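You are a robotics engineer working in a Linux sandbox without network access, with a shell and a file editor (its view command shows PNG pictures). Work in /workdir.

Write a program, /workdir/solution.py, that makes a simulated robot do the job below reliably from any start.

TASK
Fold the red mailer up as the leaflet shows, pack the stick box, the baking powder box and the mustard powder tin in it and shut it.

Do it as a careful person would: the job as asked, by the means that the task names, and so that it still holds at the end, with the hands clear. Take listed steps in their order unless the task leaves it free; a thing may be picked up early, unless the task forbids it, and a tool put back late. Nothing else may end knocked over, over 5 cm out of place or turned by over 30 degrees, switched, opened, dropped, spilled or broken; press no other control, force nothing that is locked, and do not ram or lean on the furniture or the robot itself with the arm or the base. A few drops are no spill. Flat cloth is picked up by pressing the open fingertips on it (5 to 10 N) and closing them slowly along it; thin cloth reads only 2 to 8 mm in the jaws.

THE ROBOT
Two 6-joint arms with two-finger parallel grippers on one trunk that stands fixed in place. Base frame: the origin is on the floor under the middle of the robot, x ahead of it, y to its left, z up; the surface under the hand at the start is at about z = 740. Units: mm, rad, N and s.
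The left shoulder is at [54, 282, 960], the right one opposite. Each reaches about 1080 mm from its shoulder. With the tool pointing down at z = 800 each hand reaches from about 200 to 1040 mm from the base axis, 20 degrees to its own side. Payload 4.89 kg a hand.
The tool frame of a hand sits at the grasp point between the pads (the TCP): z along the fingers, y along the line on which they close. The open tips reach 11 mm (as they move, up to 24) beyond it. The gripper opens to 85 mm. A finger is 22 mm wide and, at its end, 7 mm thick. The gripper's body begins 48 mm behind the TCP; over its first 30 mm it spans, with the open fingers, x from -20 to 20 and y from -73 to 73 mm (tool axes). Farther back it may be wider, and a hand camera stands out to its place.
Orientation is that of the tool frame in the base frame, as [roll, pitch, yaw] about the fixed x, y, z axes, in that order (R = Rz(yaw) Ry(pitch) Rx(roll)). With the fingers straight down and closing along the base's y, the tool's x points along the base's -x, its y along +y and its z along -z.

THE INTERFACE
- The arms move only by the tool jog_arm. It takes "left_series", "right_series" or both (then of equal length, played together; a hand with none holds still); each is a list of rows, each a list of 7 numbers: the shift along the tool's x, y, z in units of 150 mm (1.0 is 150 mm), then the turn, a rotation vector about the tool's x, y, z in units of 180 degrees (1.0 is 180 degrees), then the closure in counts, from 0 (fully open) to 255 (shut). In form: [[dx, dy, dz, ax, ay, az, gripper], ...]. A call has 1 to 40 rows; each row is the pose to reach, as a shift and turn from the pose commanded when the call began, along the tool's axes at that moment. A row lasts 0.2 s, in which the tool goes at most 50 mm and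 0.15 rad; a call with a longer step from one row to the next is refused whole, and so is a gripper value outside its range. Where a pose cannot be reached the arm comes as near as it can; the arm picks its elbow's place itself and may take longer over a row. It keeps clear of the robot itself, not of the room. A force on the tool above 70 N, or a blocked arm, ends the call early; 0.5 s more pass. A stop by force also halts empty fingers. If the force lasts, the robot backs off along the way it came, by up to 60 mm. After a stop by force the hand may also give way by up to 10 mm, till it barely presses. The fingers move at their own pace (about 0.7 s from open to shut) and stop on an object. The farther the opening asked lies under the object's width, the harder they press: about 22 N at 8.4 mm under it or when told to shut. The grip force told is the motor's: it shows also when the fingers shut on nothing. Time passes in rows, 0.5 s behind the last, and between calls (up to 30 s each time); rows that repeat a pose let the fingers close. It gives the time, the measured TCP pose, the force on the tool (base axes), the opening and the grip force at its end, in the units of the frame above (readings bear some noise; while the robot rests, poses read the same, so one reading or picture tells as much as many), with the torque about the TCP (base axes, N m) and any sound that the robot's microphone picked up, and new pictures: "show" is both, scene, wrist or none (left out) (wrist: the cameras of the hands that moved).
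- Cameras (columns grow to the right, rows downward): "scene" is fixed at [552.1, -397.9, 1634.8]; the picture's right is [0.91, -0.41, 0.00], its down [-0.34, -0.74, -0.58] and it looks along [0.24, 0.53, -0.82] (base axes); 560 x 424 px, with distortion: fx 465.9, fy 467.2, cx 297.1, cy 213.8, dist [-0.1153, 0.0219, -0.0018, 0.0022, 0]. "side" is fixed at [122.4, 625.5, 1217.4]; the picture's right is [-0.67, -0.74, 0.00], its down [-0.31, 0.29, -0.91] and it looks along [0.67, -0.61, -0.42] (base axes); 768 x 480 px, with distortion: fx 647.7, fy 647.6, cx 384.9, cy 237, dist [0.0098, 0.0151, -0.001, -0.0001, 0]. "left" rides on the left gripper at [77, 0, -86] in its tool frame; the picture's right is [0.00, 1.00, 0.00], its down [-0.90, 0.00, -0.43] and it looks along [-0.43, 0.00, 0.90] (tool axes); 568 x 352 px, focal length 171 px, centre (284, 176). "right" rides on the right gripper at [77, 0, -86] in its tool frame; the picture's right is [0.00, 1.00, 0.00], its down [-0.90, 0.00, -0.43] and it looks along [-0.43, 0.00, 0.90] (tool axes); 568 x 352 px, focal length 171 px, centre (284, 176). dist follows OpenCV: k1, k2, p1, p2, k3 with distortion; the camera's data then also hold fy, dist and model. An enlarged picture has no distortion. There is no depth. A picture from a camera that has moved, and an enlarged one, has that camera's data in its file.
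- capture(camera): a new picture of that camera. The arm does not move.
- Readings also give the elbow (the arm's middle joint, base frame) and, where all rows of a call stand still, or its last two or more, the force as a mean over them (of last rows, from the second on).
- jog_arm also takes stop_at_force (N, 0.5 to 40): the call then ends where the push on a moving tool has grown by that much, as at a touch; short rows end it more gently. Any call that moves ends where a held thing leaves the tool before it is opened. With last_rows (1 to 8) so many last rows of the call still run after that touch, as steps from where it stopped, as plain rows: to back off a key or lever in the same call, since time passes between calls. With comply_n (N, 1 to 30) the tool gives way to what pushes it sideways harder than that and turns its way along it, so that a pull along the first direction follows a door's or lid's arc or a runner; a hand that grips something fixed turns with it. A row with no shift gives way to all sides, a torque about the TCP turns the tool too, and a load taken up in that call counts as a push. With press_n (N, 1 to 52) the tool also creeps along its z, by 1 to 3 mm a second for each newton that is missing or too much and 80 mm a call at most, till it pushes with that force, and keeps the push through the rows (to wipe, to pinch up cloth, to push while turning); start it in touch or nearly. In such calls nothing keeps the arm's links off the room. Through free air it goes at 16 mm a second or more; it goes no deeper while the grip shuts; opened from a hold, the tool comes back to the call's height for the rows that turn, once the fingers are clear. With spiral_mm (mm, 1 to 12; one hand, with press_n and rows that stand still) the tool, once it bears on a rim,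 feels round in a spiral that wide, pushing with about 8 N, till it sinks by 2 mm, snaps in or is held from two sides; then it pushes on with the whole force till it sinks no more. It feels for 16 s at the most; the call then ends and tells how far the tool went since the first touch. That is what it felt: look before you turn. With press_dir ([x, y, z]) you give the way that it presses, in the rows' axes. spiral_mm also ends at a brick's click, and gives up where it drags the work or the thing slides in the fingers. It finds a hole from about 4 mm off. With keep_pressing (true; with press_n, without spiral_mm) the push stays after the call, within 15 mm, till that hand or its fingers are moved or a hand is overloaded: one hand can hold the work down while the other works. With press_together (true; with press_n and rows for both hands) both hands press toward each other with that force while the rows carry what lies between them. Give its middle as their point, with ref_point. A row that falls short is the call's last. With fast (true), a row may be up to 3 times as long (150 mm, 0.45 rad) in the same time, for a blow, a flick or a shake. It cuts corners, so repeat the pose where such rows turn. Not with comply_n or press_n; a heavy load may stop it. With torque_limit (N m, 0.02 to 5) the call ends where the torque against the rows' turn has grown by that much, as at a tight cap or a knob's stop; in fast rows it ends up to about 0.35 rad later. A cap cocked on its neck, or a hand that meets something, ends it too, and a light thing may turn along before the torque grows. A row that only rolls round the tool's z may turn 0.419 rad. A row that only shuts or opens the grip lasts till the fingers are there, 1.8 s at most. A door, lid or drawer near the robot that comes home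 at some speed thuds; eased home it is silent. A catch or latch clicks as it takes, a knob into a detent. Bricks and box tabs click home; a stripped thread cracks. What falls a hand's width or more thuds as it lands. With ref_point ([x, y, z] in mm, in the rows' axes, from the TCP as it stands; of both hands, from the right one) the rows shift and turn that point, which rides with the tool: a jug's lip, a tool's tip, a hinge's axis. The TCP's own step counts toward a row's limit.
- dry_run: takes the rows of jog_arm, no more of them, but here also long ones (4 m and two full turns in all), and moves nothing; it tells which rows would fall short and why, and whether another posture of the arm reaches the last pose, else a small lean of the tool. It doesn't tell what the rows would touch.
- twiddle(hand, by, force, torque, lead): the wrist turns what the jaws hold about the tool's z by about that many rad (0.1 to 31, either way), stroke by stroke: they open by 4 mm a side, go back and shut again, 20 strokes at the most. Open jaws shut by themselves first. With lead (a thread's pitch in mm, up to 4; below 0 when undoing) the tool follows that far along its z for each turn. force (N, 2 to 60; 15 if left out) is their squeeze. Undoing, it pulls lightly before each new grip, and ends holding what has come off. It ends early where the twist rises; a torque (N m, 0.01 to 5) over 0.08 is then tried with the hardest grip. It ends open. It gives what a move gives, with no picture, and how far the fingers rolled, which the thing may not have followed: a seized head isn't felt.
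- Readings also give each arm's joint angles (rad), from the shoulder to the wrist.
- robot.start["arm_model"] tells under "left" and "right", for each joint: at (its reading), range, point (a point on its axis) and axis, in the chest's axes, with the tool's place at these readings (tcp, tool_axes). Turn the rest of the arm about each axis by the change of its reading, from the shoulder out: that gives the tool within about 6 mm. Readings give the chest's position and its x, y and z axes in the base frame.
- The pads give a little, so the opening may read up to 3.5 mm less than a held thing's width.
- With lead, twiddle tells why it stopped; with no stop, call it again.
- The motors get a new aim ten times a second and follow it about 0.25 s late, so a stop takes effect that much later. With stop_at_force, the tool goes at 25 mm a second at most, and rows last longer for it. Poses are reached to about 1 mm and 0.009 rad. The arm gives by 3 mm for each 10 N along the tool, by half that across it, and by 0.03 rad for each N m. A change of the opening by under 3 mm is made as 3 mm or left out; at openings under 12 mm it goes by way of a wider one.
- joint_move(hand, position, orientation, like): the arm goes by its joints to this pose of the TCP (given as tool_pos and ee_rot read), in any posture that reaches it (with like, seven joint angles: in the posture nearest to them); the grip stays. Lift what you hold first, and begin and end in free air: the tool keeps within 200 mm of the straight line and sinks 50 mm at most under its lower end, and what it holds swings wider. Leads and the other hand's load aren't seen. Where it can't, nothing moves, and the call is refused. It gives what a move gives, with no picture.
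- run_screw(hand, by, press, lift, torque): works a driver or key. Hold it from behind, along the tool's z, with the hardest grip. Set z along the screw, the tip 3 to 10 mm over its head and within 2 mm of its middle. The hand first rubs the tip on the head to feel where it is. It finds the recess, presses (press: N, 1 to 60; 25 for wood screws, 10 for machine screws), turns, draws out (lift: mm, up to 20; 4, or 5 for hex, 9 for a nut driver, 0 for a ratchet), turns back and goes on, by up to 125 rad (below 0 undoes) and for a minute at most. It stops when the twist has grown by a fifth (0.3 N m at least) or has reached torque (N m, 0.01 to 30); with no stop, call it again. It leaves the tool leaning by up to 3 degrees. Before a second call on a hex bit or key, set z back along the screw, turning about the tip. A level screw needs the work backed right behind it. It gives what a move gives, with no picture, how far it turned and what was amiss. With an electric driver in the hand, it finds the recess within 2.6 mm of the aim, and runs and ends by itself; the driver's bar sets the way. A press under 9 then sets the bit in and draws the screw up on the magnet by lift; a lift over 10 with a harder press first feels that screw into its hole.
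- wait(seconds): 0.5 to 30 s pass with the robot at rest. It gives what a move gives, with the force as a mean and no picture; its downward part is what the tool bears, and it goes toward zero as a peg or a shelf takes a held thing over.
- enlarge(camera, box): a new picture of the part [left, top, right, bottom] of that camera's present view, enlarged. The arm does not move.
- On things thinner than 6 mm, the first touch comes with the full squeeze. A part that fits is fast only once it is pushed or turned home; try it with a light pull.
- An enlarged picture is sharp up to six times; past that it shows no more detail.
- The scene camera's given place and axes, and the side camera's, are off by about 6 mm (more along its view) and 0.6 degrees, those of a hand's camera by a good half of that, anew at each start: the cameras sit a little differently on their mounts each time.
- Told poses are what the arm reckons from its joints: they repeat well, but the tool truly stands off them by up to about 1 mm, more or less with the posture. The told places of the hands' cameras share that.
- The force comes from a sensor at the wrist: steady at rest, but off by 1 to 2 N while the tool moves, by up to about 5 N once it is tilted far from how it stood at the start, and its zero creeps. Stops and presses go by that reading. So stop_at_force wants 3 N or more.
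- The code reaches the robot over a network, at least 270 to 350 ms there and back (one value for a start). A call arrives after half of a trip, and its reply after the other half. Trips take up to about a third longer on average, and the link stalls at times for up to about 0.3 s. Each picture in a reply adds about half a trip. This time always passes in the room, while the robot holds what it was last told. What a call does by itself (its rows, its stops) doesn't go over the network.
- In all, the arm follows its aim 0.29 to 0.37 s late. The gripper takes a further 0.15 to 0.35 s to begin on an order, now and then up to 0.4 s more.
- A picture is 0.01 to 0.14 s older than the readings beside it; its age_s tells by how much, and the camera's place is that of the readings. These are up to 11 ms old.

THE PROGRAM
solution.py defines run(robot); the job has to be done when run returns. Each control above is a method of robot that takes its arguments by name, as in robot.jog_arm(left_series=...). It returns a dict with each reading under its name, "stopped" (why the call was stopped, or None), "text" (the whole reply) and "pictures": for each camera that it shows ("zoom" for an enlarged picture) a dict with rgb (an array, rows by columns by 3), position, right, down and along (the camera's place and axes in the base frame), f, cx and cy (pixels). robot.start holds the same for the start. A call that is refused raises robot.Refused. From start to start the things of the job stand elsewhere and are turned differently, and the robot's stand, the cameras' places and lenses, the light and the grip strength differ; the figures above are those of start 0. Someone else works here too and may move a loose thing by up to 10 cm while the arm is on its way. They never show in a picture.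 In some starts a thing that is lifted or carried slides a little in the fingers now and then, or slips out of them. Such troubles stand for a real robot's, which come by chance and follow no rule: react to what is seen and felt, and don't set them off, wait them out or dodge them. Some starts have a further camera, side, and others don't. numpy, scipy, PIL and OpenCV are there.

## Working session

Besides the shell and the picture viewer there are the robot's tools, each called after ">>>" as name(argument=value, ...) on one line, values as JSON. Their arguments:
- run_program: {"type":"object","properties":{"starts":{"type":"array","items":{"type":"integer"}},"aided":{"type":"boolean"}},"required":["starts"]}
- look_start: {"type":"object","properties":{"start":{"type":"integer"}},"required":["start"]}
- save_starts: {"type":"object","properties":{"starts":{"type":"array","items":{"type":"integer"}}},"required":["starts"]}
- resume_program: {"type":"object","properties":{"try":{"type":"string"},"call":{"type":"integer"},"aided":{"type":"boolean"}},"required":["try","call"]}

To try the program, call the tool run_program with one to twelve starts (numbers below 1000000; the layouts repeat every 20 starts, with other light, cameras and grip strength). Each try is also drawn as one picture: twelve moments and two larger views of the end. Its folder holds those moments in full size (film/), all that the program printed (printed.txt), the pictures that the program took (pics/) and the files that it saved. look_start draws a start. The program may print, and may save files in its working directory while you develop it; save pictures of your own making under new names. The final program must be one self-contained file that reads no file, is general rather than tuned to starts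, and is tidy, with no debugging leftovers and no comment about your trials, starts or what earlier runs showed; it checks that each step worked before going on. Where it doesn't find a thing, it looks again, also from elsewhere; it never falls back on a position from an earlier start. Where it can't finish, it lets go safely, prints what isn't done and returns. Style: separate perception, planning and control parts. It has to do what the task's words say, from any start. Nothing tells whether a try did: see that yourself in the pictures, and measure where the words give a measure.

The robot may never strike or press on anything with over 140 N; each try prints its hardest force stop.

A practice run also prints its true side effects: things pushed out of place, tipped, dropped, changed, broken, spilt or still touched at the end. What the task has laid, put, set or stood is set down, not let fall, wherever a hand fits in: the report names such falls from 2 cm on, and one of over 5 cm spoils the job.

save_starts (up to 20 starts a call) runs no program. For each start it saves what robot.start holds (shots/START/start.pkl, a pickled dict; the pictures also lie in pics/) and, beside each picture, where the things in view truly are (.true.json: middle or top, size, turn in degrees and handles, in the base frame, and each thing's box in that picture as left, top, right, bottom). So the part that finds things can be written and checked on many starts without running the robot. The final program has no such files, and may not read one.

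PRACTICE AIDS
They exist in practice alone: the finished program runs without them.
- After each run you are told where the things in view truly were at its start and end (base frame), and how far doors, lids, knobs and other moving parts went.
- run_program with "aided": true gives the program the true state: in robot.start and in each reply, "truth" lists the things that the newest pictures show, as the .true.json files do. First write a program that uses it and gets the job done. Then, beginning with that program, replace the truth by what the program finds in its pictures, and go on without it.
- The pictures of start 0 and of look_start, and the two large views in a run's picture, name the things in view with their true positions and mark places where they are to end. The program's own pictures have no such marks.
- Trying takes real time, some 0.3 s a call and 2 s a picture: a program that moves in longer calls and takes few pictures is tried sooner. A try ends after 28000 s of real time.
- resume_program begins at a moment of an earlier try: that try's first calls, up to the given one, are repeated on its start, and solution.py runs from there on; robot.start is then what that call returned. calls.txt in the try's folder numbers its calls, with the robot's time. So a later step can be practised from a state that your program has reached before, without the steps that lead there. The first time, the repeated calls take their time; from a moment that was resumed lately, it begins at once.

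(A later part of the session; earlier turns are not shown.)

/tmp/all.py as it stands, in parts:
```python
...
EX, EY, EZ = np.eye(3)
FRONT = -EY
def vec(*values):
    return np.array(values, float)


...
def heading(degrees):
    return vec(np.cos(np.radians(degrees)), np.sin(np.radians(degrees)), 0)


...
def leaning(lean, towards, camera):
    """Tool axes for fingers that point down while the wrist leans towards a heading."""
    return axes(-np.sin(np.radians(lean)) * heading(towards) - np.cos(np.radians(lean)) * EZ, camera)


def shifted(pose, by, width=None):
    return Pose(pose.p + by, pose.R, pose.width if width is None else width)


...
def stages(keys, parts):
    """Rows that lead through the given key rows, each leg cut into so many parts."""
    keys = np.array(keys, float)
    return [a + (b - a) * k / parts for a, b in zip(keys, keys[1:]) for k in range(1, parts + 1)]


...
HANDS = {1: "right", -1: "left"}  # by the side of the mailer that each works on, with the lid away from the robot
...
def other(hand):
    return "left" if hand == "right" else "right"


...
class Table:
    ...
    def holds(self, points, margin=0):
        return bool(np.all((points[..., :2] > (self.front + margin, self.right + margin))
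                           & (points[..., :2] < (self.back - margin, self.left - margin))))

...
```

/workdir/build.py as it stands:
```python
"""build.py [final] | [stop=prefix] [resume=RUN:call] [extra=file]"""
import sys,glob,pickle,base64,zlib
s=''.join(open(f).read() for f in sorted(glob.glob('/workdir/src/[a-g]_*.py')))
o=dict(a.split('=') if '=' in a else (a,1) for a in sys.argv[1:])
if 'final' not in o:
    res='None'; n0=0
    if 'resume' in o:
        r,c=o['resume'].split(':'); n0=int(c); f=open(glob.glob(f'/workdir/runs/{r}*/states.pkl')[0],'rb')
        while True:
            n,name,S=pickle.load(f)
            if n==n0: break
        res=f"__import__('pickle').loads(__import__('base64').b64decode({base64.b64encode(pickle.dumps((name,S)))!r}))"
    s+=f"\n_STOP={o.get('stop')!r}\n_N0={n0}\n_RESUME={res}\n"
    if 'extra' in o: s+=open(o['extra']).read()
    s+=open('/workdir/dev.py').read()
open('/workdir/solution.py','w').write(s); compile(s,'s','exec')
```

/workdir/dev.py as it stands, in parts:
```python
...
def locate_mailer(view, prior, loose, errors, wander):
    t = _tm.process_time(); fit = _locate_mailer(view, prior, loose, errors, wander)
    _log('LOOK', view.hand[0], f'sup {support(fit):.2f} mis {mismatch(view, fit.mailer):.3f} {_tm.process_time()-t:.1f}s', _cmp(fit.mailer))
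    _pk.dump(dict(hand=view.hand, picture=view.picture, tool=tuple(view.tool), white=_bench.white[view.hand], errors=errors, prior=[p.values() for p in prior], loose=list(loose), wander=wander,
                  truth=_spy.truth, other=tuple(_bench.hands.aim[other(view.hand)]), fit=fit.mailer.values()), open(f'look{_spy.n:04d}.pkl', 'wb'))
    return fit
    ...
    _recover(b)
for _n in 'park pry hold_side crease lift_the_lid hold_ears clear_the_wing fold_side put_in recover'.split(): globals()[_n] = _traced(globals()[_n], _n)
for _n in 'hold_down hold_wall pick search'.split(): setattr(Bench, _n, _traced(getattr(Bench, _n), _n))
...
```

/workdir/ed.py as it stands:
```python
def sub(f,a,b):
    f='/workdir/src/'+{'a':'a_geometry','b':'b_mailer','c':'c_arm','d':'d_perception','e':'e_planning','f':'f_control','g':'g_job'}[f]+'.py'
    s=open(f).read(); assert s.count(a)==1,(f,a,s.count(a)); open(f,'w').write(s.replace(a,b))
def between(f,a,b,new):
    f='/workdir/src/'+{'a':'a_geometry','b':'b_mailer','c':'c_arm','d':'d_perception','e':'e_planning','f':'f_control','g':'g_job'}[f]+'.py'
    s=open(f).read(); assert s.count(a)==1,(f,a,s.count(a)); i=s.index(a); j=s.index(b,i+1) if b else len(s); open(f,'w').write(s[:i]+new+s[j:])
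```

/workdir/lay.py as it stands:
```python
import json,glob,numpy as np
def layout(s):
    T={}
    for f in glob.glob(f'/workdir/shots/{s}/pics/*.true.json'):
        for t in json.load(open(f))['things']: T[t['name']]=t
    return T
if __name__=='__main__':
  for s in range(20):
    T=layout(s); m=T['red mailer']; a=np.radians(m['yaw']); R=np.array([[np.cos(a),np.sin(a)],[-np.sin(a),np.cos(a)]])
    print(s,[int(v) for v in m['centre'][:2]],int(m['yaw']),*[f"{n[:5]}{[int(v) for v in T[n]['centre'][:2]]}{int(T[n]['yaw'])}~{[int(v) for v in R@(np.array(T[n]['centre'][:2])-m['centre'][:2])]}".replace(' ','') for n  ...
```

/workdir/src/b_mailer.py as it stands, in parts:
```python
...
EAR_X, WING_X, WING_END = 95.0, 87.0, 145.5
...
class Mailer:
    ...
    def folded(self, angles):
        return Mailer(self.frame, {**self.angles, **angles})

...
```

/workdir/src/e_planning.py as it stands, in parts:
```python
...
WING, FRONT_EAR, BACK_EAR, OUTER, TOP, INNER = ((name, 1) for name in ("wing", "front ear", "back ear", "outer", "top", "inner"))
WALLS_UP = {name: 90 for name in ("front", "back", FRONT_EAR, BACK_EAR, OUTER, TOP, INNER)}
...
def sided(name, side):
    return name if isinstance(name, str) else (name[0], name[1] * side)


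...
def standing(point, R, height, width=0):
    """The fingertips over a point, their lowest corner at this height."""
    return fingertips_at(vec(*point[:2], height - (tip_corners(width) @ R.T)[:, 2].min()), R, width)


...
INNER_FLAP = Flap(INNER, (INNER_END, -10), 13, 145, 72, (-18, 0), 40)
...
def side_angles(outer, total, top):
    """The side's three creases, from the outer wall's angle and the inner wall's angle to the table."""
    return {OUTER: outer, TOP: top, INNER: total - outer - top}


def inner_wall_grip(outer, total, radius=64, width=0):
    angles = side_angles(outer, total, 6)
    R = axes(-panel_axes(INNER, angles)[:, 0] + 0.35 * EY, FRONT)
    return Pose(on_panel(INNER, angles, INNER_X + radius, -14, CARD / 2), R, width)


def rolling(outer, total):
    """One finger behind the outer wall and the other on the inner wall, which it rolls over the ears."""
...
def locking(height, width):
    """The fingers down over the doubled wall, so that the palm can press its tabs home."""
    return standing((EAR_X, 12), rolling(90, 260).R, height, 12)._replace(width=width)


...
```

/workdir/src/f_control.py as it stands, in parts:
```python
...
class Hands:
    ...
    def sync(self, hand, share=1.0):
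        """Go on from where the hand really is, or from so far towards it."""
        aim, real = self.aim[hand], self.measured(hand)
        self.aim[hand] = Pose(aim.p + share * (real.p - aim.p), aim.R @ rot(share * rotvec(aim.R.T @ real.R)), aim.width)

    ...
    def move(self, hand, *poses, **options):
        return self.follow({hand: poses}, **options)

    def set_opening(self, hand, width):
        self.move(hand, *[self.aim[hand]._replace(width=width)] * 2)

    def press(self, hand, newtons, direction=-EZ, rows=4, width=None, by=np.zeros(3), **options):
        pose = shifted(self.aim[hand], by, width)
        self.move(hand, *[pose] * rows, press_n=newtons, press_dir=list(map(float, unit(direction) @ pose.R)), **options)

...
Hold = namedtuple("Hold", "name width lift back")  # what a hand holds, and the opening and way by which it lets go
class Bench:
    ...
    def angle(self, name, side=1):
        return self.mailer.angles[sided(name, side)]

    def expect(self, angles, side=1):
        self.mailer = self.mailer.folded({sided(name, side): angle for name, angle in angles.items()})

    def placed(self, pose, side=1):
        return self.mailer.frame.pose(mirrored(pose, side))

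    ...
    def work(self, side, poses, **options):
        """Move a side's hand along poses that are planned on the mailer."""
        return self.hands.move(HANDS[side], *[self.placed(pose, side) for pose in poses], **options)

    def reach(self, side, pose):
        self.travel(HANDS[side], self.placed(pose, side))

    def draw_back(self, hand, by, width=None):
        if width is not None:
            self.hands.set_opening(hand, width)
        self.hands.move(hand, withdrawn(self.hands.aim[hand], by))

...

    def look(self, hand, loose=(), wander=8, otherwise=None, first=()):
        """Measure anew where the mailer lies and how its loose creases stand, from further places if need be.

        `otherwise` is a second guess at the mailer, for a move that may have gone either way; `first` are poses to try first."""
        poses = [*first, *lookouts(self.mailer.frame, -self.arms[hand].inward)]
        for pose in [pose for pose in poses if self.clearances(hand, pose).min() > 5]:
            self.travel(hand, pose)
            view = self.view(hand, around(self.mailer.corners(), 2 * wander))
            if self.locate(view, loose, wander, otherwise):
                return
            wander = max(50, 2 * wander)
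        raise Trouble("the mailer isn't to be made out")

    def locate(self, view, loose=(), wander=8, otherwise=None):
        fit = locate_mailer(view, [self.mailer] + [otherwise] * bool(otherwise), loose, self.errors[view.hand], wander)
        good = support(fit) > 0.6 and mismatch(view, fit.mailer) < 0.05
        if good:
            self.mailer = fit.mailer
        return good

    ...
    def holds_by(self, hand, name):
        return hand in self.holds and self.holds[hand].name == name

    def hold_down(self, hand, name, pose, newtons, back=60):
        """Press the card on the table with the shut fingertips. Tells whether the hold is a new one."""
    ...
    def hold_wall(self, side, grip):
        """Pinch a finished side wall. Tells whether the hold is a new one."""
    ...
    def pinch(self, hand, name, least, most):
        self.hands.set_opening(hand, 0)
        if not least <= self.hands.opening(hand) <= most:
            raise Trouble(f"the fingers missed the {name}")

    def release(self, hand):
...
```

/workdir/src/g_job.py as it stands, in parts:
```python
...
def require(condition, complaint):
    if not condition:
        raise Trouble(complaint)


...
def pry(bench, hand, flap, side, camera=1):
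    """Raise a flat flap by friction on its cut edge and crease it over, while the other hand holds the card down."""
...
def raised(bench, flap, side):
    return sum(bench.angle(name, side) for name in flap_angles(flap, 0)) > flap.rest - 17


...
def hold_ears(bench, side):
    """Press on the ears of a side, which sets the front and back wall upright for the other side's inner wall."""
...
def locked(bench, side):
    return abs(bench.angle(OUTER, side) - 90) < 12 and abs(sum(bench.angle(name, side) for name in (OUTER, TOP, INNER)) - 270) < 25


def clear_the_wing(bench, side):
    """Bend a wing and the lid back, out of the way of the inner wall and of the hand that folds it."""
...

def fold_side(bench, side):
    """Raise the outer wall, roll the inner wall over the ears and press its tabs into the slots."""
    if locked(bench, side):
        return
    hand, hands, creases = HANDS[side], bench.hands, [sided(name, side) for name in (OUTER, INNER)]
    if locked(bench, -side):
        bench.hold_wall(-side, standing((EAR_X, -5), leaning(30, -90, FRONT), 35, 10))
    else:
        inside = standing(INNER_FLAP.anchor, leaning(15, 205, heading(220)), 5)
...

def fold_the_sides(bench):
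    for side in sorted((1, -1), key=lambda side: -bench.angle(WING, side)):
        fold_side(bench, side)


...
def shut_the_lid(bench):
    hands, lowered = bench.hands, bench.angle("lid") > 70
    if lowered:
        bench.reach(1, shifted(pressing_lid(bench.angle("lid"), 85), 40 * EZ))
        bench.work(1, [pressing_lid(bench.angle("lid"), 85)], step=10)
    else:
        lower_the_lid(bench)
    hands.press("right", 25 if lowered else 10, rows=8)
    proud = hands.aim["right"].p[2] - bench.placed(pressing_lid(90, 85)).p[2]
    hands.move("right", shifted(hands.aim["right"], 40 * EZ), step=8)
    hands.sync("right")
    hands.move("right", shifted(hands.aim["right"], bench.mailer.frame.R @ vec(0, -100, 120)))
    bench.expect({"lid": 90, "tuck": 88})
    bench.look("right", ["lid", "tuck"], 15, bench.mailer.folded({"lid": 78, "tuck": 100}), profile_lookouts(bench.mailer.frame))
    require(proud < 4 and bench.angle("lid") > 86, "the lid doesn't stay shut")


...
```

```bash
cd /workdir && cat src/d_perception.py; cat ed.py t7.py
```

```text
# ======================================================================================
# Perception
# ======================================================================================

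def sample(image, pixels):
    flat = (pixels.reshape(-1, pixels.shape[-2], 2) - 0.5).astype(np.float32)
    return cv2.remap(image, flat, None, cv2.INTER_LINEAR).reshape(pixels.shape[:-1] + image.shape[2:])


class View:
    """A picture from a hand's camera, with the table as white."""

    def __init__(self, hand, picture, tool, white, error):
        self.hand, self.picture, self.tool = hand, picture, tool
        self.f, self.centre = picture["f"], vec(picture["cx"], picture["cy"])
        self.size = vec(*picture["rgb"].shape[1::-1])
        self.colour = cv2.GaussianBlur(picture["rgb"].astype(np.float32) / np.float32(white), (0, 0), 0.7)
        r, g, b = self.colour.transpose(2, 0, 1)
        self.redness = r - g
        self.red = ((r - g) > 0.25 * (r + g) + 0.02) & ((r - b) > 0.2 * (r + b)) & (g - b < 0.4 * (r - g))
        black = (self.colour.max(2) < 0.36) & (np.ptp(self.colour, axis=2) < 0.07)
        self.hidden = cv2.dilate(cv2.morphologyEx(np.uint8(black), cv2.MORPH_OPEN, np.ones((7, 7))), np.ones((7, 7))) > 0
        self.correct(error)

    def correct(self, error):
        """Take in the mounting error of the camera: a shift (mm) and a turn (degrees) along the tool's axes."""
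        self.position = self.picture["position"] + self.tool.R @ error[:3]
        self.axes = np.array([self.picture[k] for k in ("right", "down", "along")]) @ rot(self.tool.R @ np.radians(error[3:])).T

    def hide(self, balls):
        """Leave out what these balls cover."""
        pixels, depth = self.project(balls[:, :3])
        cover = np.uint8(self.hidden)
        for pixel, radius in zip(pixels[depth > 60], (self.f * balls[:, 3] / depth)[depth > 60]):
            cv2.circle(cover, tuple(int(v) for v in pixel), int(radius), 1, -1)
        self.hidden = cover > 0

    def project(self, points):
        seen = (points - self.position) @ self.axes.T
        depth = np.maximum(seen[..., 2], 10)
        return self.centre + self.f * seen[..., :2] / depth[..., None], depth

    def rays(self, pixels):
        return np.c_[(pixels - self.centre) / self.f, np.ones(len(pixels))] @ self.axes

    def inside(self, pixels, margin=1):
        return ((pixels > margin) & (pixels < self.size - margin)).all(-1)


def match_edges(view, mailer, search):
    """Marks on the model's visible borders of red, each with its normal in the picture and where the picture has it."""
    points = mailer.place(SOLID.mark_owners, SOLID.marks)
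    pixels, depth = view.project(points)
    along = view.project(mailer.place(SOLID.mark_owners, SOLID.marks + SOLID.tangents))[0] - pixels
    normal = along[:, ::-1] * (1, -1) / (np.linalg.norm(along, axis=1, keepdims=True) + 1e-9)
    marks = np.flatnonzero(view.inside(pixels, 4) & (depth > 30))
    (near_a, red_a), (near_b, red_b) = (mailer.cast(view.position, view.rays(pixels[marks] + d * normal[marks])) for d in (0.1, -0.1))
    normal[marks[red_b]] *= -1  # from here on it points into the red
    marks = marks[(red_a != red_b) & (np.abs(np.minimum(near_a, near_b) - depth[marks]) < 2)]
    for distance in (1.5, -1.5):
        marks = marks[mailer.cast(view.position, view.rays(pixels[marks] + distance * normal[marks]))[1] == (distance > 0)]
    marks = marks[~view.hidden[tuple(pixels[marks].astype(int).T[::-1])]]
    pixels, normal = pixels[marks], normal[marks]
    if not len(marks):
        return marks, normal, pixels, np.zeros(0, bool)
    offsets = np.arange(-search - 2, search + 2.1, 0.5)
    line = pixels[:, None] + offsets[:, None] * normal[:, None]
    profile = np.mean([sample(view.redness, line + d * normal[:, None, ::-1] * (1, -1)) for d in (-1.5, 0, 1.5)], axis=0)
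    rise = profile[:, 6:] - profile[:, :-6]
    rows = np.arange(len(marks))
    best = 1 + (rise * np.exp(-0.5 * (offsets[3:-3] / (search + 1)) ** 2))[:, 1:-1].argmax(1)
    before, peak, after = (rise[rows, best + k] for k in (-1, 0, 1))
    fraction = np.clip((after - before) / (2 * (2 * peak - before - after) + 1e-9), -1, 1)
    found = pixels + (offsets[best + 3] + 0.5 * fraction)[:, None] * normal
    good = (peak >= np.maximum(before, after)) & (peak > np.maximum(0.03, 0.3 * profile[rows, best + 6]))
    good &= view.inside(found, 3) & (sample(np.float32(view.red), (found + 2 * normal)[None])[0] > 0.5)
    return marks, normal, found, good


Fit = namedtuple("Fit", "mailer error agreeing marks")  # the last two: how many marks the pictures bear out, of how many


def fit_edges(views, start, spread, error, error_spread=(0,) * 6, searches=(10, 6, 4, 2.5, 2.5)):
    """Adjust the mailer, and if it has a spread the camera's error, till its edges lie on those in one camera's pictures."""
    centre, spread = np.r_[start.values(), error], np.r_[spread, error_spread]
    values, free = centre.copy(), np.flatnonzero(spread)

    def apply(values):
        for view in views:
            view.correct(values[-6:])
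        return Mailer.from_values(values[:-6])

    def misses(values):
        mailer = apply(values)
        return np.concatenate([((view.project(mailer.place(SOLID.mark_owners[marks], SOLID.marks[marks]))[0] - found) * normal).sum(1)
                               for view, (marks, normal, found, _) in zip(views, matches)])

    for search in searches:
        mailer = apply(values)
        matches = [match_edges(view, mailer, search) for view in views]
        good, miss = np.concatenate([match[3] for match in matches]), misses(values)
        slopes = np.array([(misses(values + 0.01 * np.eye(len(values))[i]) - miss) / 0.01 for i in free]).T
        change = np.zeros(len(free))
        for _ in range(6):
            weights = 0.25 * good / (1 + ((miss + slopes @ change) / (0.35 * search)) ** 2) ** 2
            information = slopes.T @ (slopes * weights[:, None]) + np.diag(spread[free] ** -2.0)
            change = -np.linalg.solve(information, slopes.T @ (weights * miss) + (values - centre)[free] / spread[free] ** 2)
        values[free] += change
    return Fit(apply(values), values[-6:], np.sum(good & (np.abs(miss + slopes @ change) < 1.5)), len(good))


def support(fit):
    return fit.agreeing / max(1, fit.marks)


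def climb(score, values, steps, rounds=5):
    """Step along one value after another while the score rises, in ever smaller steps."""
    best = score(values)
    for size in 0.5 ** np.arange(rounds):
        for _ in range(12):
            before = best
            for i, sign in product(np.flatnonzero(steps), (1, -1)):
                trial = values + sign * size * steps * (np.arange(len(steps)) == i)
                result = score(trial)
                if result > best:
                    values, best = trial, result
            if best == before:
                break
    return values


def draw(shape, outlines):
    canvas = np.zeros(shape, np.uint8)
    for outline in outlines:
        cv2.fillConvexPoly(canvas, np.int32(np.clip(outline - 0.5, -2000, 2000) * 16), 1, shift=4)
    return canvas > 0


def silhouette(view, mailer, shrink=1):
    pixels = view.project(mailer.corners())[0] / shrink
    return draw(tuple(view.size[::-1].astype(int) // shrink), np.split(pixels, SOLID.splits))


def outline_in(view, points):
    return cv2.convexHull(np.float32(view.project(points)[0]))[:, 0]


def mismatch(view, mailer):
    """The share of the model's silhouette that the picture belies, or that is missing from it. Packed things don't count."""
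    model = silhouette(view, mailer)
    labels = cv2.connectedComponents(np.uint8(view.red))[1]
    seen = np.isin(labels, np.unique(labels[model & view.red]))
    seen |= model & draw(model.shape, [outline_in(view, mailer.frame.point(list(product(*zip(*PACKING_SPACE)))))])
    wrong = cv2.morphologyEx(np.uint8((seen != model) & ~view.hidden), cv2.MORPH_OPEN, np.ones((5, 5)))
    return wrong.sum() / max(1, (model & ~view.hidden).sum())


def fit_silhouette(view, prior, loose, wander):
    """A rough fit of the mailer's place and of the loose creases to the red in a picture."""
    weights = cv2.resize(np.float32(np.where(view.red, 1, -0.7) * ~view.hidden), tuple(view.size.astype(int) // 2), interpolation=cv2.INTER_AREA)
    centre, is_loose = prior.values(), np.array([name in loose for name in HINGES])
    cost = np.r_[np.full(4, 20 / wander), is_loose * 1.0]

    def score(values):
        return weights[silhouette(view, Mailer.from_values(values), 2)].sum() - cost @ np.abs(values - centre)

    place = np.r_[wander / 2, wander / 2, 0, wander / 5, np.zeros(len(HINGES))]
    values = climb(score, centre, place, 3)
    for i in 4 + np.flatnonzero(is_loose):
        values = max((np.where(np.arange(len(values)) == i, angle, values) for angle in [values[i], *range(-40, 125, 8)]), key=score)
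    return Mailer.from_values(climb(score, values, place / 2 + np.r_[np.zeros(4), 8 * is_loose]))


def locate_mailer(view, guesses, loose, error, wander):
    """The best of the fits that begin at these guesses and at the best silhouettes near them."""
    spread = np.r_[wander, wander, 0, wander / 2, [15 if name in loose else 4 for name in HINGES]]
    starts = guesses + [fit_silhouette(view, guess, loose, wander) for guess in guesses]
    fits = [fit_edges([view], start, spread, error) for start in starts]
    return max(fits, key=lambda fit: 2 * fit.agreeing - fit.marks - 1000 * mismatch(view, fit.mailer))


def table_white(picture, level):
    """The colour of the bare table in a picture that shows it."""
    view = View(None, picture, Pose(np.zeros(3), np.eye(3)), np.ones(3), np.zeros(6))
    pixels = view.project(np.array(list(product(range(450, 950, 10), range(-450, 450, 10), [level]))))[0]
    colours = sample(view.colour, pixels[view.inside(pixels)][None])[0]
    bright = colours[colours.min(1) >= np.percentile(colours.min(1), 50)]
    unclipped = bright[bright.max(1) <= max(245, np.percentile(bright.max(1), 10))]
    return unit(np.median(unclipped, axis=0)) * np.linalg.norm(np.median(bright, axis=0))


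def patches(view, thing, pale):
    """The pixels of each patch of a thing's colour; with `pale` also where a glare has bleached it."""
    hue, saturation, value = cv2.split(cv2.cvtColor(view.colour, cv2.COLOR_RGB2HSV))
    coloured = (hue > thing.hues[0] - 6 * pale) & (hue < thing.hues[1] + 6 * pale)
    coloured &= (saturation > thing.saturation * (0.45 if pale else 1)) & (value * saturation > 0.05) & ~view.hidden
    count, labels = cv2.connectedComponents(cv2.dilate(np.uint8(coloured), np.ones((5, 5))))
    sizes = np.bincount(labels[coloured], minlength=count)
    return [np.argwhere((labels == label) & coloured)[:, ::-1] for label in np.flatnonzero(sizes >= 25)]


def find_thing(view, thing, level, near=True):
    """Fits of a thing, lying at this level, to the patches of its colour: (overlap, frame), the best first."""
    found, shape = [], view.hidden.shape
    for pixels in patches(view, thing, False) + (patches(view, thing, True) if near else []):
        hull = cv2.convexHull(np.int32(pixels))[:, 0] + 0.5
        rays = view.rays(hull)
        if rays[:, 2].max() > -0.1:
            continue
        flat = view.position + rays * (level + THING_HEIGHT - view.position[2]) / rays[:, 2:]
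        middle, sizes, turn = cv2.minAreaRect(np.float32(flat[:, :2]))
        if not 0.35 < sizes[0] * sizes[1] / (thing.length * thing.width) < 3:
            continue
        patch = draw(shape, [hull])
        known = patch | ~view.hidden

        def overlap(values):
            outline = outline_in(view, thing_corners(thing, Frame(values[:3], np.radians(values[3]))))
            model = draw(shape, [outline]) & known
            return (model & patch).sum() / max((model | patch).sum(), 0.7 * cv2.contourArea(outline))

        values = climb(overlap, vec(*middle, level, turn + 90 * (sizes[1] > sizes[0])), vec(4, 4, 0, 4))
        filled = min(1, len(pixels) / (0.4 * patch.sum()))
        found.append((filled * overlap(values), Frame(values[:3], np.radians(values[3]))))
    return sorted(found, key=lambda fit: -fit[0])


def candidates(views, thing, table):
    """Places on the table where these views show a thing, those with the most and the best fits first."""
    fits = [fit for view in views for fit in find_thing(view, thing, table.level, near=False) if table.holds(fit[1].origin)]
    places = []
    while fits:
        groups = [[fit for fit in fits if np.linalg.norm(fit[1].origin - frame.origin) < 35] for _, frame in fits]
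        group = max(groups, key=lambda group: sum(overlap ** 3 for overlap, _ in group))
        places.append(max(group, key=lambda fit: fit[0])[1])
        fits = [fit for fit in fits if fit not in group]
    return places


class Table:
    """A map of the table top, drawn from pictures taken high above it."""

    CELL, ORIGIN, SHAPE = 4.0, vec(100, -800), (300, 400)

    def __init__(self, views, level):
        self.level = level
        cells = np.indices(self.SHAPE).transpose(1, 2, 0)
        points = np.dstack([self.ORIGIN + self.CELL * (cells + 0.5), np.full(self.SHAPE, level)])
        seen, red, bare = np.zeros((3, *self.SHAPE))
        for view in views:
            pixels = view.project(points)[0]
            shown = view.inside(pixels) & (sample(np.float32(view.hidden), pixels) == 0)
            colour = sample(view.colour, pixels)
            seen += shown
            red += shown * sample(np.float32(view.red), pixels)
            bare += shown & (colour.min(2) > 0.5) & (np.ptp(colour, axis=2) < 0.16 * colour.max(2))
        self.seen, self.red, self.bare = seen > 0, red > 0.5 * seen, bare > 0.4 * seen
        top = cv2.morphologyEx(np.uint8(self.bare | self.red), cv2.MORPH_CLOSE, np.ones((3, 3)))
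        count, labels, sizes, _ = cv2.connectedComponentsWithStats(cv2.morphologyEx(top, cv2.MORPH_OPEN, np.ones((9, 9))))
        if count < 2:
            raise Trouble("the table is not to be seen")
        top = labels == 1 + sizes[1:, cv2.CC_STAT_AREA].argmax()
        xs, ys = points[:, 0, 0], points[0, :, 1]
        self.front = np.median(xs[top.argmax(0)[top.any(0)]])
        near = top[(xs > self.front + 40) & (xs < self.front + 400)]
        self.right, self.left = np.median(ys[near.argmax(1)]), np.median(ys[::-1][near[:, ::-1].argmax(1)])
        self.back = np.median(xs[::-1][top[::-1].argmax(0)[top.any(0)]])

    def holds(self, points, margin=0):
        return bool(np.all((points[..., :2] > (self.front + margin, self.right + margin))
                           & (points[..., :2] < (self.back - margin, self.left - margin))))

    def cells(self, points):
        return (points[..., :2] - self.ORIGIN) / self.CELL

    def find_blank(self):
        """The flat blank that covers the most red and the least else, and what share of it is red."""
        weights, best = np.float32(np.where(self.red, 1, -1) * self.seen), (-np.inf, None)
        for yaw in np.radians(np.arange(0, 360, 4)):
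            corners = Mailer(Frame(np.zeros(3), yaw)).corners()[:, 1::-1] / self.CELL + 80.5
            template = np.float32(draw((161, 161), np.split(corners, SOLID.splits)))
            scores = cv2.filter2D(weights, -1, template, borderType=cv2.BORDER_CONSTANT) / template.sum()
            if scores.max() > best[0]:
                cell = np.unravel_index(scores.argmax(), self.SHAPE)
                best = scores.max(), Mailer(Frame((*(self.ORIGIN + self.CELL * np.add(cell, 0.5)), self.level), yaw))
        return best

    def find_leaflet(self, mailer):
        """End the usable top in front of the leaflet, which shows by its red drawings."""
        blank = np.uint8(draw(self.SHAPE, np.split(self.cells(mailer.corners())[:, ::-1], SOLID.splits)))
        drawings = cv2.erode(np.uint8(self.red), np.ones((3, 3))) > cv2.dilate(blank, np.ones((11, 11)))
        places = self.ORIGIN + self.CELL * np.argwhere(drawings)
        places = places[(places[:, 0] > self.front + 300) & (places[:, 1] > self.right + 50) & (places[:, 1] < self.left - 50)]
        self.back = min([self.back, *(places[:, 0] - 50)])


def sub(f,a,b):
    f='/workdir/src/'+{'a':'a_geometry','b':'b_mailer','c':'c_arm','d':'d_perception','e':'e_planning','f':'f_control','g':'g_job'}[f]+'.py'
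    s=open(f).read(); assert s.count(a)==1,(f,a,s.count(a)); open(f,'w').write(s.replace(a,b))
def between(f,a,b,new):
    f='/workdir/src/'+{'a':'a_geometry','b':'b_mailer','c':'c_arm','d':'d_perception','e':'e_planning','f':'f_control','g':'g_job'}[f]+'.py'
    s=open(f).read(); assert s.count(a)==1,(f,a,s.count(a)); i=s.index(a); j=s.index(b,i+1) if b else len(s); open(f,'w').write(s[:i]+new+s[j:])
import sys,pickle,glob
src=''.join(open(f).read() for f in sorted(glob.glob('/workdir/src/[a-g]_*.py'))); exec(src)
def load(run,n):
    L=pickle.load(open(glob.glob(f'/workdir/runs/{run}*/look{int(n):04d}.pkl')[0],'rb'))
    return L,View(L['hand'],L['picture'],Pose(*L['tool']),L['white'],L['errors'][L['hand']] if isinstance(L['errors'],dict) else L['errors'])
def state(run,n):
    f=open(glob.glob(f'/workdir/runs/{run}*/states.pkl')[0],'rb')
    while True:
        k,name,S=pickle.load(f)
        if k==n: return S
np.set_printoptions(precision=1,suppress=True,linewidth=200)
import json
from PIL import Image
def pic(path):
    J=json.load(open(path[:-4]+'.json')); P={k:(np.array(v) if isinstance(v,list) else v) for k,v in J.items()}; P['rgb']=np.array(Image.open(path).convert('RGB'))
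    A=np.array([P[k] for k in ('right','down','along')]); R=A.T@CAMERA_AXES
    return P,Pose(P['position']-R@CAMERA_PLACE,R)
```

```bash
cd /workdir && cat > /tmp/e.py <<'E'
from ed import *
between('g','def fold_side(bench, side):','def fold_the_sides(bench):','''def raise_outer_wall(bench, side):
    """Lift the outer wall by the raised inner wall."""
    hand = HANDS[side]
    if not raised(bench, INNER_FLAP, side):
        pry(bench, hand, INNER_FLAP, side)
    bench.reach(side, inner_wall_grip(0, 75, 110, 40))
    bench.work(side, [inner_wall_grip(0, 75, width=40)], step=20)
    bench.pinch(hand, "inner wall", 1, 6)
    bench.work(side, [inner_wall_grip(outer, 75 + outer / 4) for outer in range(11, 89, 11)], step=20, stop_at_force=30)
    bench.work(side, [inner_wall_grip(outer, 75 + outer / 4) for outer in (65, 50)], step=20)
    bench.draw_back(hand, 45, 50)
    bench.expect(side_angles(38, 87, 6), side)
    bench.look(hand, [sided(OUTER, side), sided(INNER, side)])
    require(bench.angle(OUTER, side) >= 28, "the outer wall doesn't stay up")


def roll_inner_wall(bench, side):
    """Roll the inner wall over the ears, till it is pinched against the outer wall."""
    hand = HANDS[side]
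    if bench.angle(OUTER, side) > 72:
        keys, entry = [(90, 205), (90, 215)], (vec(10, 0, 70), vec(4, 0, 25))
    else:
        keys, entry = [(45, 138), (70, 158), (90, 180), (90, 200), (90, 215)], (vec(70, 0, 15), 45 * EX)
    start = rolling(*keys[0])
    bench.reach(side, shifted(start, entry[0]))
    bench.work(side, [shifted(start, entry[1]), start], step=12)
    bench.holds[hand] = Hold("rolled wall", 55, 80, 0)
    bench.work(side, [rolling(*row) for row in stages(keys, 4)], step=12)
    bench.expect({**side_angles(90, 213, 7), FRONT_EAR: 90, BACK_EAR: 90}, side)
    if not locked(bench, -side):
        hold_ears(bench, -side)
    bench.work(side, [rolling(*row) for row in stages([(90, 215), (90, 235), (90, 250), (90, 260)], 4)], step=12)
    bench.work(side, [locking(28, bench.hands.aim[hand].width)])
    bench.pinch(hand, "doubled wall", 6, 14)


def press_tabs_home(bench, side, clicks):
    """Press on the doubled wall with the palm while the fingers loosen, till so many clicks have been heard."""
    hand, hands = HANDS[side], bench.hands
    if bench.holds_by(other(hand), "ears"):
        bench.release(other(hand))
    hands.set_opening(hand, 15)
    bench.work(side, [locking(13, 15)], step=5)
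    for _ in range(4):
        hands.press(hand, 12)
        hands.press(hand, 12, width=0)
        hands.press(hand, 50, rows=6)
        hands.press(hand, 50, rows=9, width=16)
        if hands.clicks >= clicks:
            break
    hands.move(hand, shifted(hands.aim[hand], 10 * EZ))
    hands.sync(hand)
    bench.release(hand)


def fold_side(bench, side):
    """Raise the outer wall, roll the inner wall over the ears and press its tabs into the slots."""
    if locked(bench, side):
        return
    hand, loose = HANDS[side], ["front", "back", sided(WING, side)]
    if locked(bench, -side):
        bench.hold_wall(-side, standing((EAR_X, -5), leaning(30, -90, FRONT), 35, 10))
    else:
        inside = standing(INNER_FLAP.anchor, leaning(15, 205, heading(220)), 5)
        bench.hold_down(other(hand), "inside", bench.placed(inside, side), INNER_FLAP.press, 120)
    bench.look(hand, loose)
    clear_the_wing(bench, side)
    if bench.angle(OUTER, side) < 28:
        raise_outer_wall(bench, side)
    clicks = bench.hands.clicks + 2
    roll_inner_wall(bench, side)
    press_tabs_home(bench, side, clicks)
    loose += [sided(OUTER, side), sided(INNER, side)]
    bench.expect(WALLS_UP, side)
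    if bench.hands.clicks >= clicks:
        bench.look(hand, loose, 12)
    else:
        sprung = [bench.mailer.folded({sided(name, side): angle for name, angle in side_angles(*state).items()})
                  for state in ((57, 174, 40), (90, 235, 65))]
        bench.look(other(hand), loose, 12, sprung)
    require(locked(bench, side), "the side wall's tabs didn't go home")


''')
sub('f','otherwise=None, first=()):','otherwise=(), first=()):')
sub('f','`otherwise` is a second guess at the mailer, for a move that may have gone either way;','`otherwise` are other guesses at the mailer, for a move that may have gone wrong;')
sub('f','wander=8, otherwise=None):\n        fit = locate_mailer(view, [self.mailer] + [otherwise] * bool(otherwise),','wander=8, otherwise=()):\n        fit = locate_mailer(view, [self.mailer, *otherwise],')
sub('g','bench.mailer.folded({"lid": 78, "tuck": 100}),','[bench.mailer.folded({"lid": 78, "tuck": 100})],')
E
python3 /tmp/e.py 2>&1 || (cp /tmp/e.py e_.py; python3 e_.py; rm e_.py); sed -i "s/hold_ears clear_the_wing/hold_ears roll_inner_wall press_tabs_home clear_the_wing/" dev.py
cat > x.py <<'E'
def experiment(b):
    side=-1 if b.holds_by('right','ears') else 1
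    press_tabs_home(b, side, b.hands.clicks+2)
    b.expect(WALLS_UP, side)
    b.look(HANDS[side], ["front", "back", sided(WING, side),sided(OUTER, side), sided(INNER, side)], 12)
E
python3 build.py resume=073_start13:256 extra=x.py; grep -n "^256\|^ *256" runs/073_start13/calls.txt | cut -c1-200
```

```text
256:256 683.5 s jog_arm
```

>>> resume_program(try="073_start13", call=256, aided=true)

```text
start 13: the program ran to its end; ended at 700 s after 9 calls; force stops 1, the hardest at 70 N; side effects: gift box left roll is still touched; picture: runs/074_start13/film.png
truly, at the start (base frame, mm): red mailer middle [641.0, 133.0, 741.0], turned -107.0 degrees; stick box middle [873.0, 434.0, 749.0], turned -10.0 degrees; red mailer inside top [645.0, 132.0, 743.0], turned -107.0 degrees; baking powder box middle [778.0, -130.0, 749.0], turned -101.0 degrees; mustard powder tin middle [647.0, -250.0, 749.0], turned 103.0 degrees; red mailer left front ear middle [591.0, 273.0, 741.0], turned to -0.0 degrees (shut 90.0, open 0.0); red mailer right inner wall middle [581.0, -63.0, 741.0], turned to 0.0 degrees (shut 90.0, open 0.0); red mailer right wall top middle [592.0, -29.0, 741.0], turned to 0.0 degrees (shut 90.0, open 0.0); red mailer left wall top middle [690.0, 294.0, 741.0], turned to 0.0 degrees (shut 90.0, open 0.0); red mailer left inner wall middle [701.0, 329.0, 741.0], turned to 0.0 degrees (shut 90.0, open 0.0); red mailer left outer wall middle [679.0, 259.0, 741.0], turned to -0.0 degrees (shut 90.0, open 0.0); red mailer right outer wall middle [603.0, 7.0, 741.0], turned to -0.0 degrees (shut 90.0, open 0.0); red mailer front wall middle [555.0, 159.0, 741.0], turned to 0.0 degrees (shut 90.0, open 0.0); red mailer right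 front ear middle [521.0, 44.0, 741.0], turned to -0.0 degrees (shut 90.0, open 0.0); red mailer right back ear middle [691.0, -8.0, 741.0], turned to 0.0 degrees (shut 90.0, open 0.0); red mailer left back ear middle [761.0, 222.0, 741.0], turned to 0.0 degrees (shut 90.0, open 0.0)
truly, at the end (base frame, mm): red mailer middle [597.0, -3.0, 741.0], turned -92.0 degrees; stick box middle [873.0, 434.0, 749.0], turned -10.0 degrees; red mailer inside top [601.0, -3.0, 743.0], turned -92.0 degrees; baking powder box middle [768.0, -333.0, 749.0], turned -180.0 degrees; mustard powder tin middle [647.0, -333.0, 749.0], turned 104.0 degrees; red mailer left inner wall middle [601.0, 88.0, 776.0], turned to 94.7 degrees (shut 90.0, open 0.0); red mailer left outer wall middle [601.0, 96.0, 775.0], turned to 89.9 degrees (shut 90.0, open 0.0); red mailer left back ear middle [636.0, 91.0, 776.0], turned to 89.5 degrees (shut 90.0, open 0.0); red mailer left front ear middle [566.0, 94.0, 776.0], turned to 89.5 degrees (shut 90.0, open 0.0); red mailer left wall top middle [601.0, 92.0, 809.0], turned to 84.7 degrees (shut 90.0, open 0.0); red mailer right lid wing middle [657.0, -117.0, 863.0], turned to -1.4 degrees (shut 90.0, open 0.0); red mailer left lid wing middle [659.0, 106.0, 863.0], turned to 11.6 degrees (shut 90.0, open 0.0); red mailer back wall middle [658.0, -5.0, 775.0], turned to 83.6 degrees (shut 90.0, open 0.0); red mailer front wall middle [537.0, -1.0, 775.0], turned to 83.5 degrees (shut 90.0, open 0.0); red mailer tuck flap middle [658.0, -5.0, 948.0], turned to 0.2 degrees (shut 90.0, open 0.0); red mailer lid middle [660.0, -5.0, 863.0], turned to 7.7 degrees (shut 90.0, open 0.0)
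truly, parts that move: red mailer left front ear turns from 90 (shut) to 0 (open) degrees: -0 at the start, -14 to 162.9 on the way, 89.5 at the end; red mailer right inner wall turns from 90 (shut) to 0 (open) degrees: 0 at the start, -0.4 to 0.8 on the way, 0.5 at the end; red mailer right wall top turns from 90 (shut) to 0 (open) degrees: 0 at the start, -0.8 to 0 on the way, -0.5 at the end; red mailer left wall top turns from 90 (shut) to 0 (open) degrees: 0 at the start, -2.2 to 84.7 on the way, 84.7 at the end; red mailer left inner wall turns from 90 (shut) to 0 (open) degrees: 0 at the start, 0 to 135.7 on the way, 94.7 at the end; red mailer left outer wall turns from 90 (shut) to 0 (open) degrees: -0 at the start, -0 to 90.5 on the way, 89.9 at the end; red mailer right outer wall turns from 90 (shut) to 0 (open) degrees: -0 at the start, -0 to 0.3 on the way, 0.1 at the end; red mailer front wall turns from 90 (shut) to 0 (open) degrees: 0 at the start, 0 to 145 on the way, 83.5 at the end
TROUBLE stopped in row 1 (left hand): the force on the tool passed its limit at 70 N (the readings are from after the stop); the commanded pose is now the measured one
```

```bash
cd /workdir && cat > cl.sh <<'E'
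#!/bin/sh
# cl.sh RUN from to : compact calls log
d=$(ls -d /workdir/runs/$1*|head -1); awk -v a=${2:-0} -v b=${3:-9999} -F'[][]' '$2>=a && $2<=b' $d/calls_log.txt | sed -E 's/\.0,/,/g; s/, 74[0-9]\.0\]/]/; s/  +/ /g; s/\[ /[/g' | sed -E "s/${X:-zzz}=[-0-9]+ ?//g" | cut -c1-${W:-170}
E
chmod +x cl.sh; ./cl.sh 074; cat runs/074*/log.txt | cut -c1-200
```

```text
[257] r 4 [101.3 1.2 111.9] F [-1.5 0.9 -0.1] w 29.2 [600, -3] -91.0 0 fr=91 ba=91 feR=83 beR=83 feL=90 beL=90 oL=90 tL=57 iL=122 wL=-5
[258] r 2 [101.9 1.5 134.1] F [-0.5 1.1 -0.2] w 29.2 [599, -3] -91.0 0 fr=91 ba=91 feR=83 beR=83 feL=90 beL=90 oL=90 tL=58 iL=122 wL=-5
[259] r 2 [112.2 -10.2 192.3] F [-0.9 0.8 -1. ] w 29.2 [599, -3] -91.0 0 fr=91 ba=91 li=5 feL=90 beL=90 oL=90 tL=58 iL=121 wL=-5
[260] l 2 [-95.5 1.7 54.9] F [-0.3 0.4 -1. ] w 15.6 [598, 0] -91.0 0 fr=90 ba=84 li=7 feL=90 beL=90 oL=90 tL=50 iL=120 wL=11
[261] l 3 [-95.5 1.9 41.4] F [-0.6 0.9 2.2] w 16.0 [598, 0] -91.0 0 fr=84 ba=84 li=8 feL=90 beL=90 oL=90 tL=50 iL=123 wL=12
[262] l 4 12 [-95.8 1.5 34.3] F [-0.7 -0.6 4.6] w 15.6 [598, 0] -91.0 0 fr=84 ba=84 li=8 feL=90 beL=90 oL=90 tL=51 iL=122 wL=12
[263] l 4 12 [-96.3 1.8 33.3] F [-4.2 -1.4 11.5] w 9.6 [597, -2] -92.0 0 fr=84 ba=84 li=8 feL=90 beL=90 oL=90 tL=58 iL=121 wL=12
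[264] l 6 50 [-96.2 1.9 32.1] F [-9.2 -4.4 47.5] w 9.6 [597, -3] -92.0 0 fr=84 ba=84 li=8 feL=90 beL=90 oL=90 tL=67 iL=113 wL=12
[265] l 9 50 [-94.9 1.9 30.6] F [0. 0. 4.7] w 12.4 [597, -3] -92.0 0 fr=83 ba=84 li=8 feL=90 beL=90 oL=90 tL=85 iL=95 wL=12
[256] > press_tabs_home -1 2
[257] STOP stopped in row 4 (right hand): the held thing left the tool; the commanded pose is now the measured one
[265] STOP stopped in row 1 (left hand): the force on the tool passed its limit at 70 N (the readings are from after the stop); the commanded pose is now the mea
[265] heard: click, click
[265] TROUBLE press_tabs_home stopped in row 1 (left hand): the force on the tool passed its limit at 70 N (the readings are from after the stop); the commanded pose is now the measured one
```

```bash
cd /workdir && grep -E "CAL|=====|LOOK" runs/073_start19/log.txt | sed -E 's/ sup.*s at/ at/; s/ err.*(table)/ \1/; s/ err.*//' | tr '\n' ';' | sed -E 's/LOOK . at //g; s/  +/ /g' | cut -c1-2600; echo; ./cl.sh 073_start19 436 440; cat dry.py; grep -h CAL runs/06[4-9]*/log.txt runs/073*/log.txt | sed -E 's/.*table//' | awk '{print int($1), int($2)}' | sort -n | uniq | tr '\n' ';'
```

```text
[0] ===== find the mailer and the things;[21] CAL [-2.5 -0.1 5.3 0.1 0.1 0.2] at [ 693.7 -45.6 -107.3] table 550.0 1002.0 -678.0 562.0;[36] CAL [ 1.4 1.5 -4.8 -0.1 -0.1 0.3] at [ 692.5 -45.3 -107.2] table 550.0 1002.0 -678.0 562.0;[42] ===== clear the way;[63] ===== draw the blank to the middle;[70] [ 694. -45.6 -107.3];[82] [ 697. -46.6 -107.2];[86] [ 694.5 -46.6 -107.2];[93] [650.4 -1. -89.6];[93] ===== raise the front and back wall;[99] [648.9 -1.1 -89.4];[110] [649.6 -1.1 -89.4];[117] [648.5 -1.1 -89.5];[126] [648. -0.9 -89.9];[133] [647.3 -0.7 -89.6];[140] [646.5 -1. -90.2];[147] [656.3 0.3 -87.6];[147] =====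 turn in the ears;[159] [655.9 0.4 -87.5];[167] [657.2 -0.1 -87.5];[179] [658. -0.7 -87.6];[179] ===== fold the side walls;[187] [656.9 0.5 -87.7];[198] [657.2 1.2 -87.9];[207] [657.1 1.4 -87.8];[214] [658.4 1.2 -87.7];[230] [657.7 2.1 -87.5];[246] [657.7 2.7 -87.4];[279] [658.8 5. -89.1];[284] [659.9 5.3 -89. ];[291] [659.7 5.3 -89. ];[302] [660. 5.2 -88.9];[311] [659.9 5.1 -88.9];[329] [659.5 5.5 -88.9];[329] ===== fold the wings and the tuck flap;[330] [659.7 5.6 -88.9];[337] [659.5 5.6 -89. ];[344] [659. 6.6 -89. ];[351] [659.2 7. -89.1];[359] [658.7 6.8 -89.1];[359] ===== pack the things;[370] [658.5 6.9 -89.1];[377] [659.6 5.5 -89. ];[384] [665.7 5.3 -88.8];[394] [666.4 4. -88.7];[401] [665.8 5. -88.7];[408] [664.4 5. -88.8];[418] [666.3 3.7 -88.7];[425] [664.7 5.1 -88.6];[427] [665.5 4.5 -88.6];[429] [664.5 4.6 -88.7];[430] [664.4 4.8 -88.7];[431] [664.3 5.5 -88.7];[433] [665.4 5. -88.6];[433] ===== shut the lid;[438] [665.4 6. -88.8];[445] [665.8 6.8 -88.8];[445] ===== shut the lid;[449] [665.3 8.2 -89. ];[456] [665.5 8.9 -88.8];[456] ===== shut the lid;[460] [664.7 10.9 -89.2];[467] [665.1 11.1 -89.1];[467] ===== shut the lid;[471] [664.5 12.4 -89.3];[478] [664.9 13.3 -89.1];

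[436] l 2 [-95.1 -28.7 73.1] F [0.8 -1. 0.6] w 9.6 [666, 5] -89.0 0 fr=90 li=-32 tu=41 tR=91 wR=90 feL=90 beL=90 oL=90 tL=92 iL=89 wL=90
[437] r 10 [165.1 2.9 252.5] F [0.6 1.6 0.9] w 85.3 [666, 5] -89.0 0 fr=90 ba=89 li=-32 iR=89 wR=90 feL=90 beL=90 oL=90 tL=92 iL=89 wL=90
[439] r 18 [8.2 147.6 258. ] F [0.8 0.7 -0.1] w 38.3 [666, 5] -89.0 0 fr=90 ba=89 li=-32 tu=41 wR=90 feL=90 beL=90 oL=90 tL=92 iL=89 wL=90
[440] l 2 [-93.8 -29.1 73.1] F [0.8 -1. -0.5] w 24.4 [666, 5] -89.0 0 fr=90 ba=89 li=-32 tu=41 wR=90 feL=90 beL=90 oL=90 tL=90 iL=89 wL=90
"""kinematic dry run of the whole job on the true layouts: least margins per step"""
exec(open('/workdir/t7.py').read())
from lay import layout
import collections
UP=[i for i,n in enumerate(PANELS) if n in('lid','tuck',('wing',1),('wing',-1))]
def upper(m,B):
    k=np.isin(SOLID.owners,UP); o=SOLID.owners[k]; P=SOLID.planes[k]
    local=np.einsum("pji,pnj->pni",m.turns[o],B[:,:3]-m.shifts[o,None])
    return ((local@P[...,:3].transpose(0,2,1)-P[:,None,:,3]).max(2).min(0)-B[:,3]).min()
def dry(s,goal_x=None,wing=None):
    S=pickle.load(open(f'shots/{s}/start.pkl','rb')); T=layout(s); V=[]
    for h in('left','right'):
        P=S['pictures'][h]; V.append(View(h,P,Pose(np.array(S[h+'_tool_pos']),Rotation.from_euler('xyz',S[h+'_ee_rot']).as_matrix()),table_white(P,740),np.zeros(6)))
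    tab=Table(V,740); sc,m=tab.find_blank(); tab.find_leaflet(m)
    class R: start=S; Refused=KeyError
    b=Bench(R); b.table=tab; fr=lambda n:Frame([*T[n]['centre'][:2],740],np.radians(T[n]['yaw']))
    b.mailer=Mailer(fr('red mailer')); b.things={k:fr(k.name) for k in THINGS}; H=b.hands; worst=collections.defaultdict(lambda:np.full(4,999.))
    def follow(paths,step=40,turn=.14,**o):
        fs=[f.name for f in __import__('traceback').extract_stack()]; fs=[f for f in fs if f not in('follow','move','press','work','<module>','dry','he','reach','set_opening')]
        fl=sys._getframe(1)
        while fl.f_code.co_name in('move','press','work','reach','set_opening','travel','fly_both','draw_back'): fl=fl.f_back
        key='/'.join(fs[-3:])+f':{fl.f_lineno}'
        for row in H.rows(paths,step,turn):
            H.aim.update(row)
            for h in row:
                B=b.arms[h].balls(row[h]); worst[key]=np.minimum(worst[key],[b.arms[h].margin(row[h]),room(B,tab),gap(B,b.arms[other(h)].balls(H.aim[other(h)])),upper(b.mailer,np.r_[B[:40],B[44:]])])
        H.clicks+=1; return False
    H.follow=follow; H.sync=lambda *a:None; H.force=lambda h:np.zeros(3)
    b.view=lambda *a:None; b.locate=lambda *a,**k:True; b.glance=lambda *a:True; b.pinch=lambda h,*a:H.set_opening(h,0); b.carries=lambda *a:True
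    G=globals(); G['require']=lambda *a:None; G.setdefault('hold_ears_',hold_ears)
    def he(bench,side):
        try: hold_ears_(bench,side)
        except Trouble: pass
    G['hold_ears']=he; ex=b.expect
    b.expect=lambda a,side=1:ex({**a,'front':46,'lid':12,WING:42} if a=={'back':77} else {'front':68,'back':65} if a=={'front':78} else {**a,'lid':9,WING:30} if a==WALLS_UP and side==1 else a,side)
    def li(bench,hand,thing,views=3):
        bench.rest(other(hand)); bench.travel(hand,bench.placed(OVERHEAD[0])); at=bench.things[thing]; n=getattr(b,'n',{}); b.n=n
        if not over_the_base(bench.mailer.frame,at): return None
        n[thing]=n.get(thing,0)+1; return Frame(bench.mailer.frame.local(at.origin) if n[thing]==1 else vec(45,35,3),0)
    G['look_inside']=li
    for name,f in STEPS[1:]:
        try: f(b)
        except Trouble as e: print('  TROUBLE',name,e)
    print(s,'x',round(b.mailer.frame.origin[0]),'back',tab.back)
    for k,v in worst.items():
        if v[0]<LIM[0] or v[1]<LIM[1] or v[2]<LIM[2] or v[3]<LIM[3]: print('   ',k,v.round())
    return b
LIM=(8,0,0,10)
if __name__=='__main__':
    for s in (sys.argv[1:] or range(20)): dry(int(s))
342 814;350 818;354 802;394 846;398 854;398 862;446 898;446 902;446 918;450 886;450 898;494 958;498 978;546 1006;546 1014;550 1002;
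```

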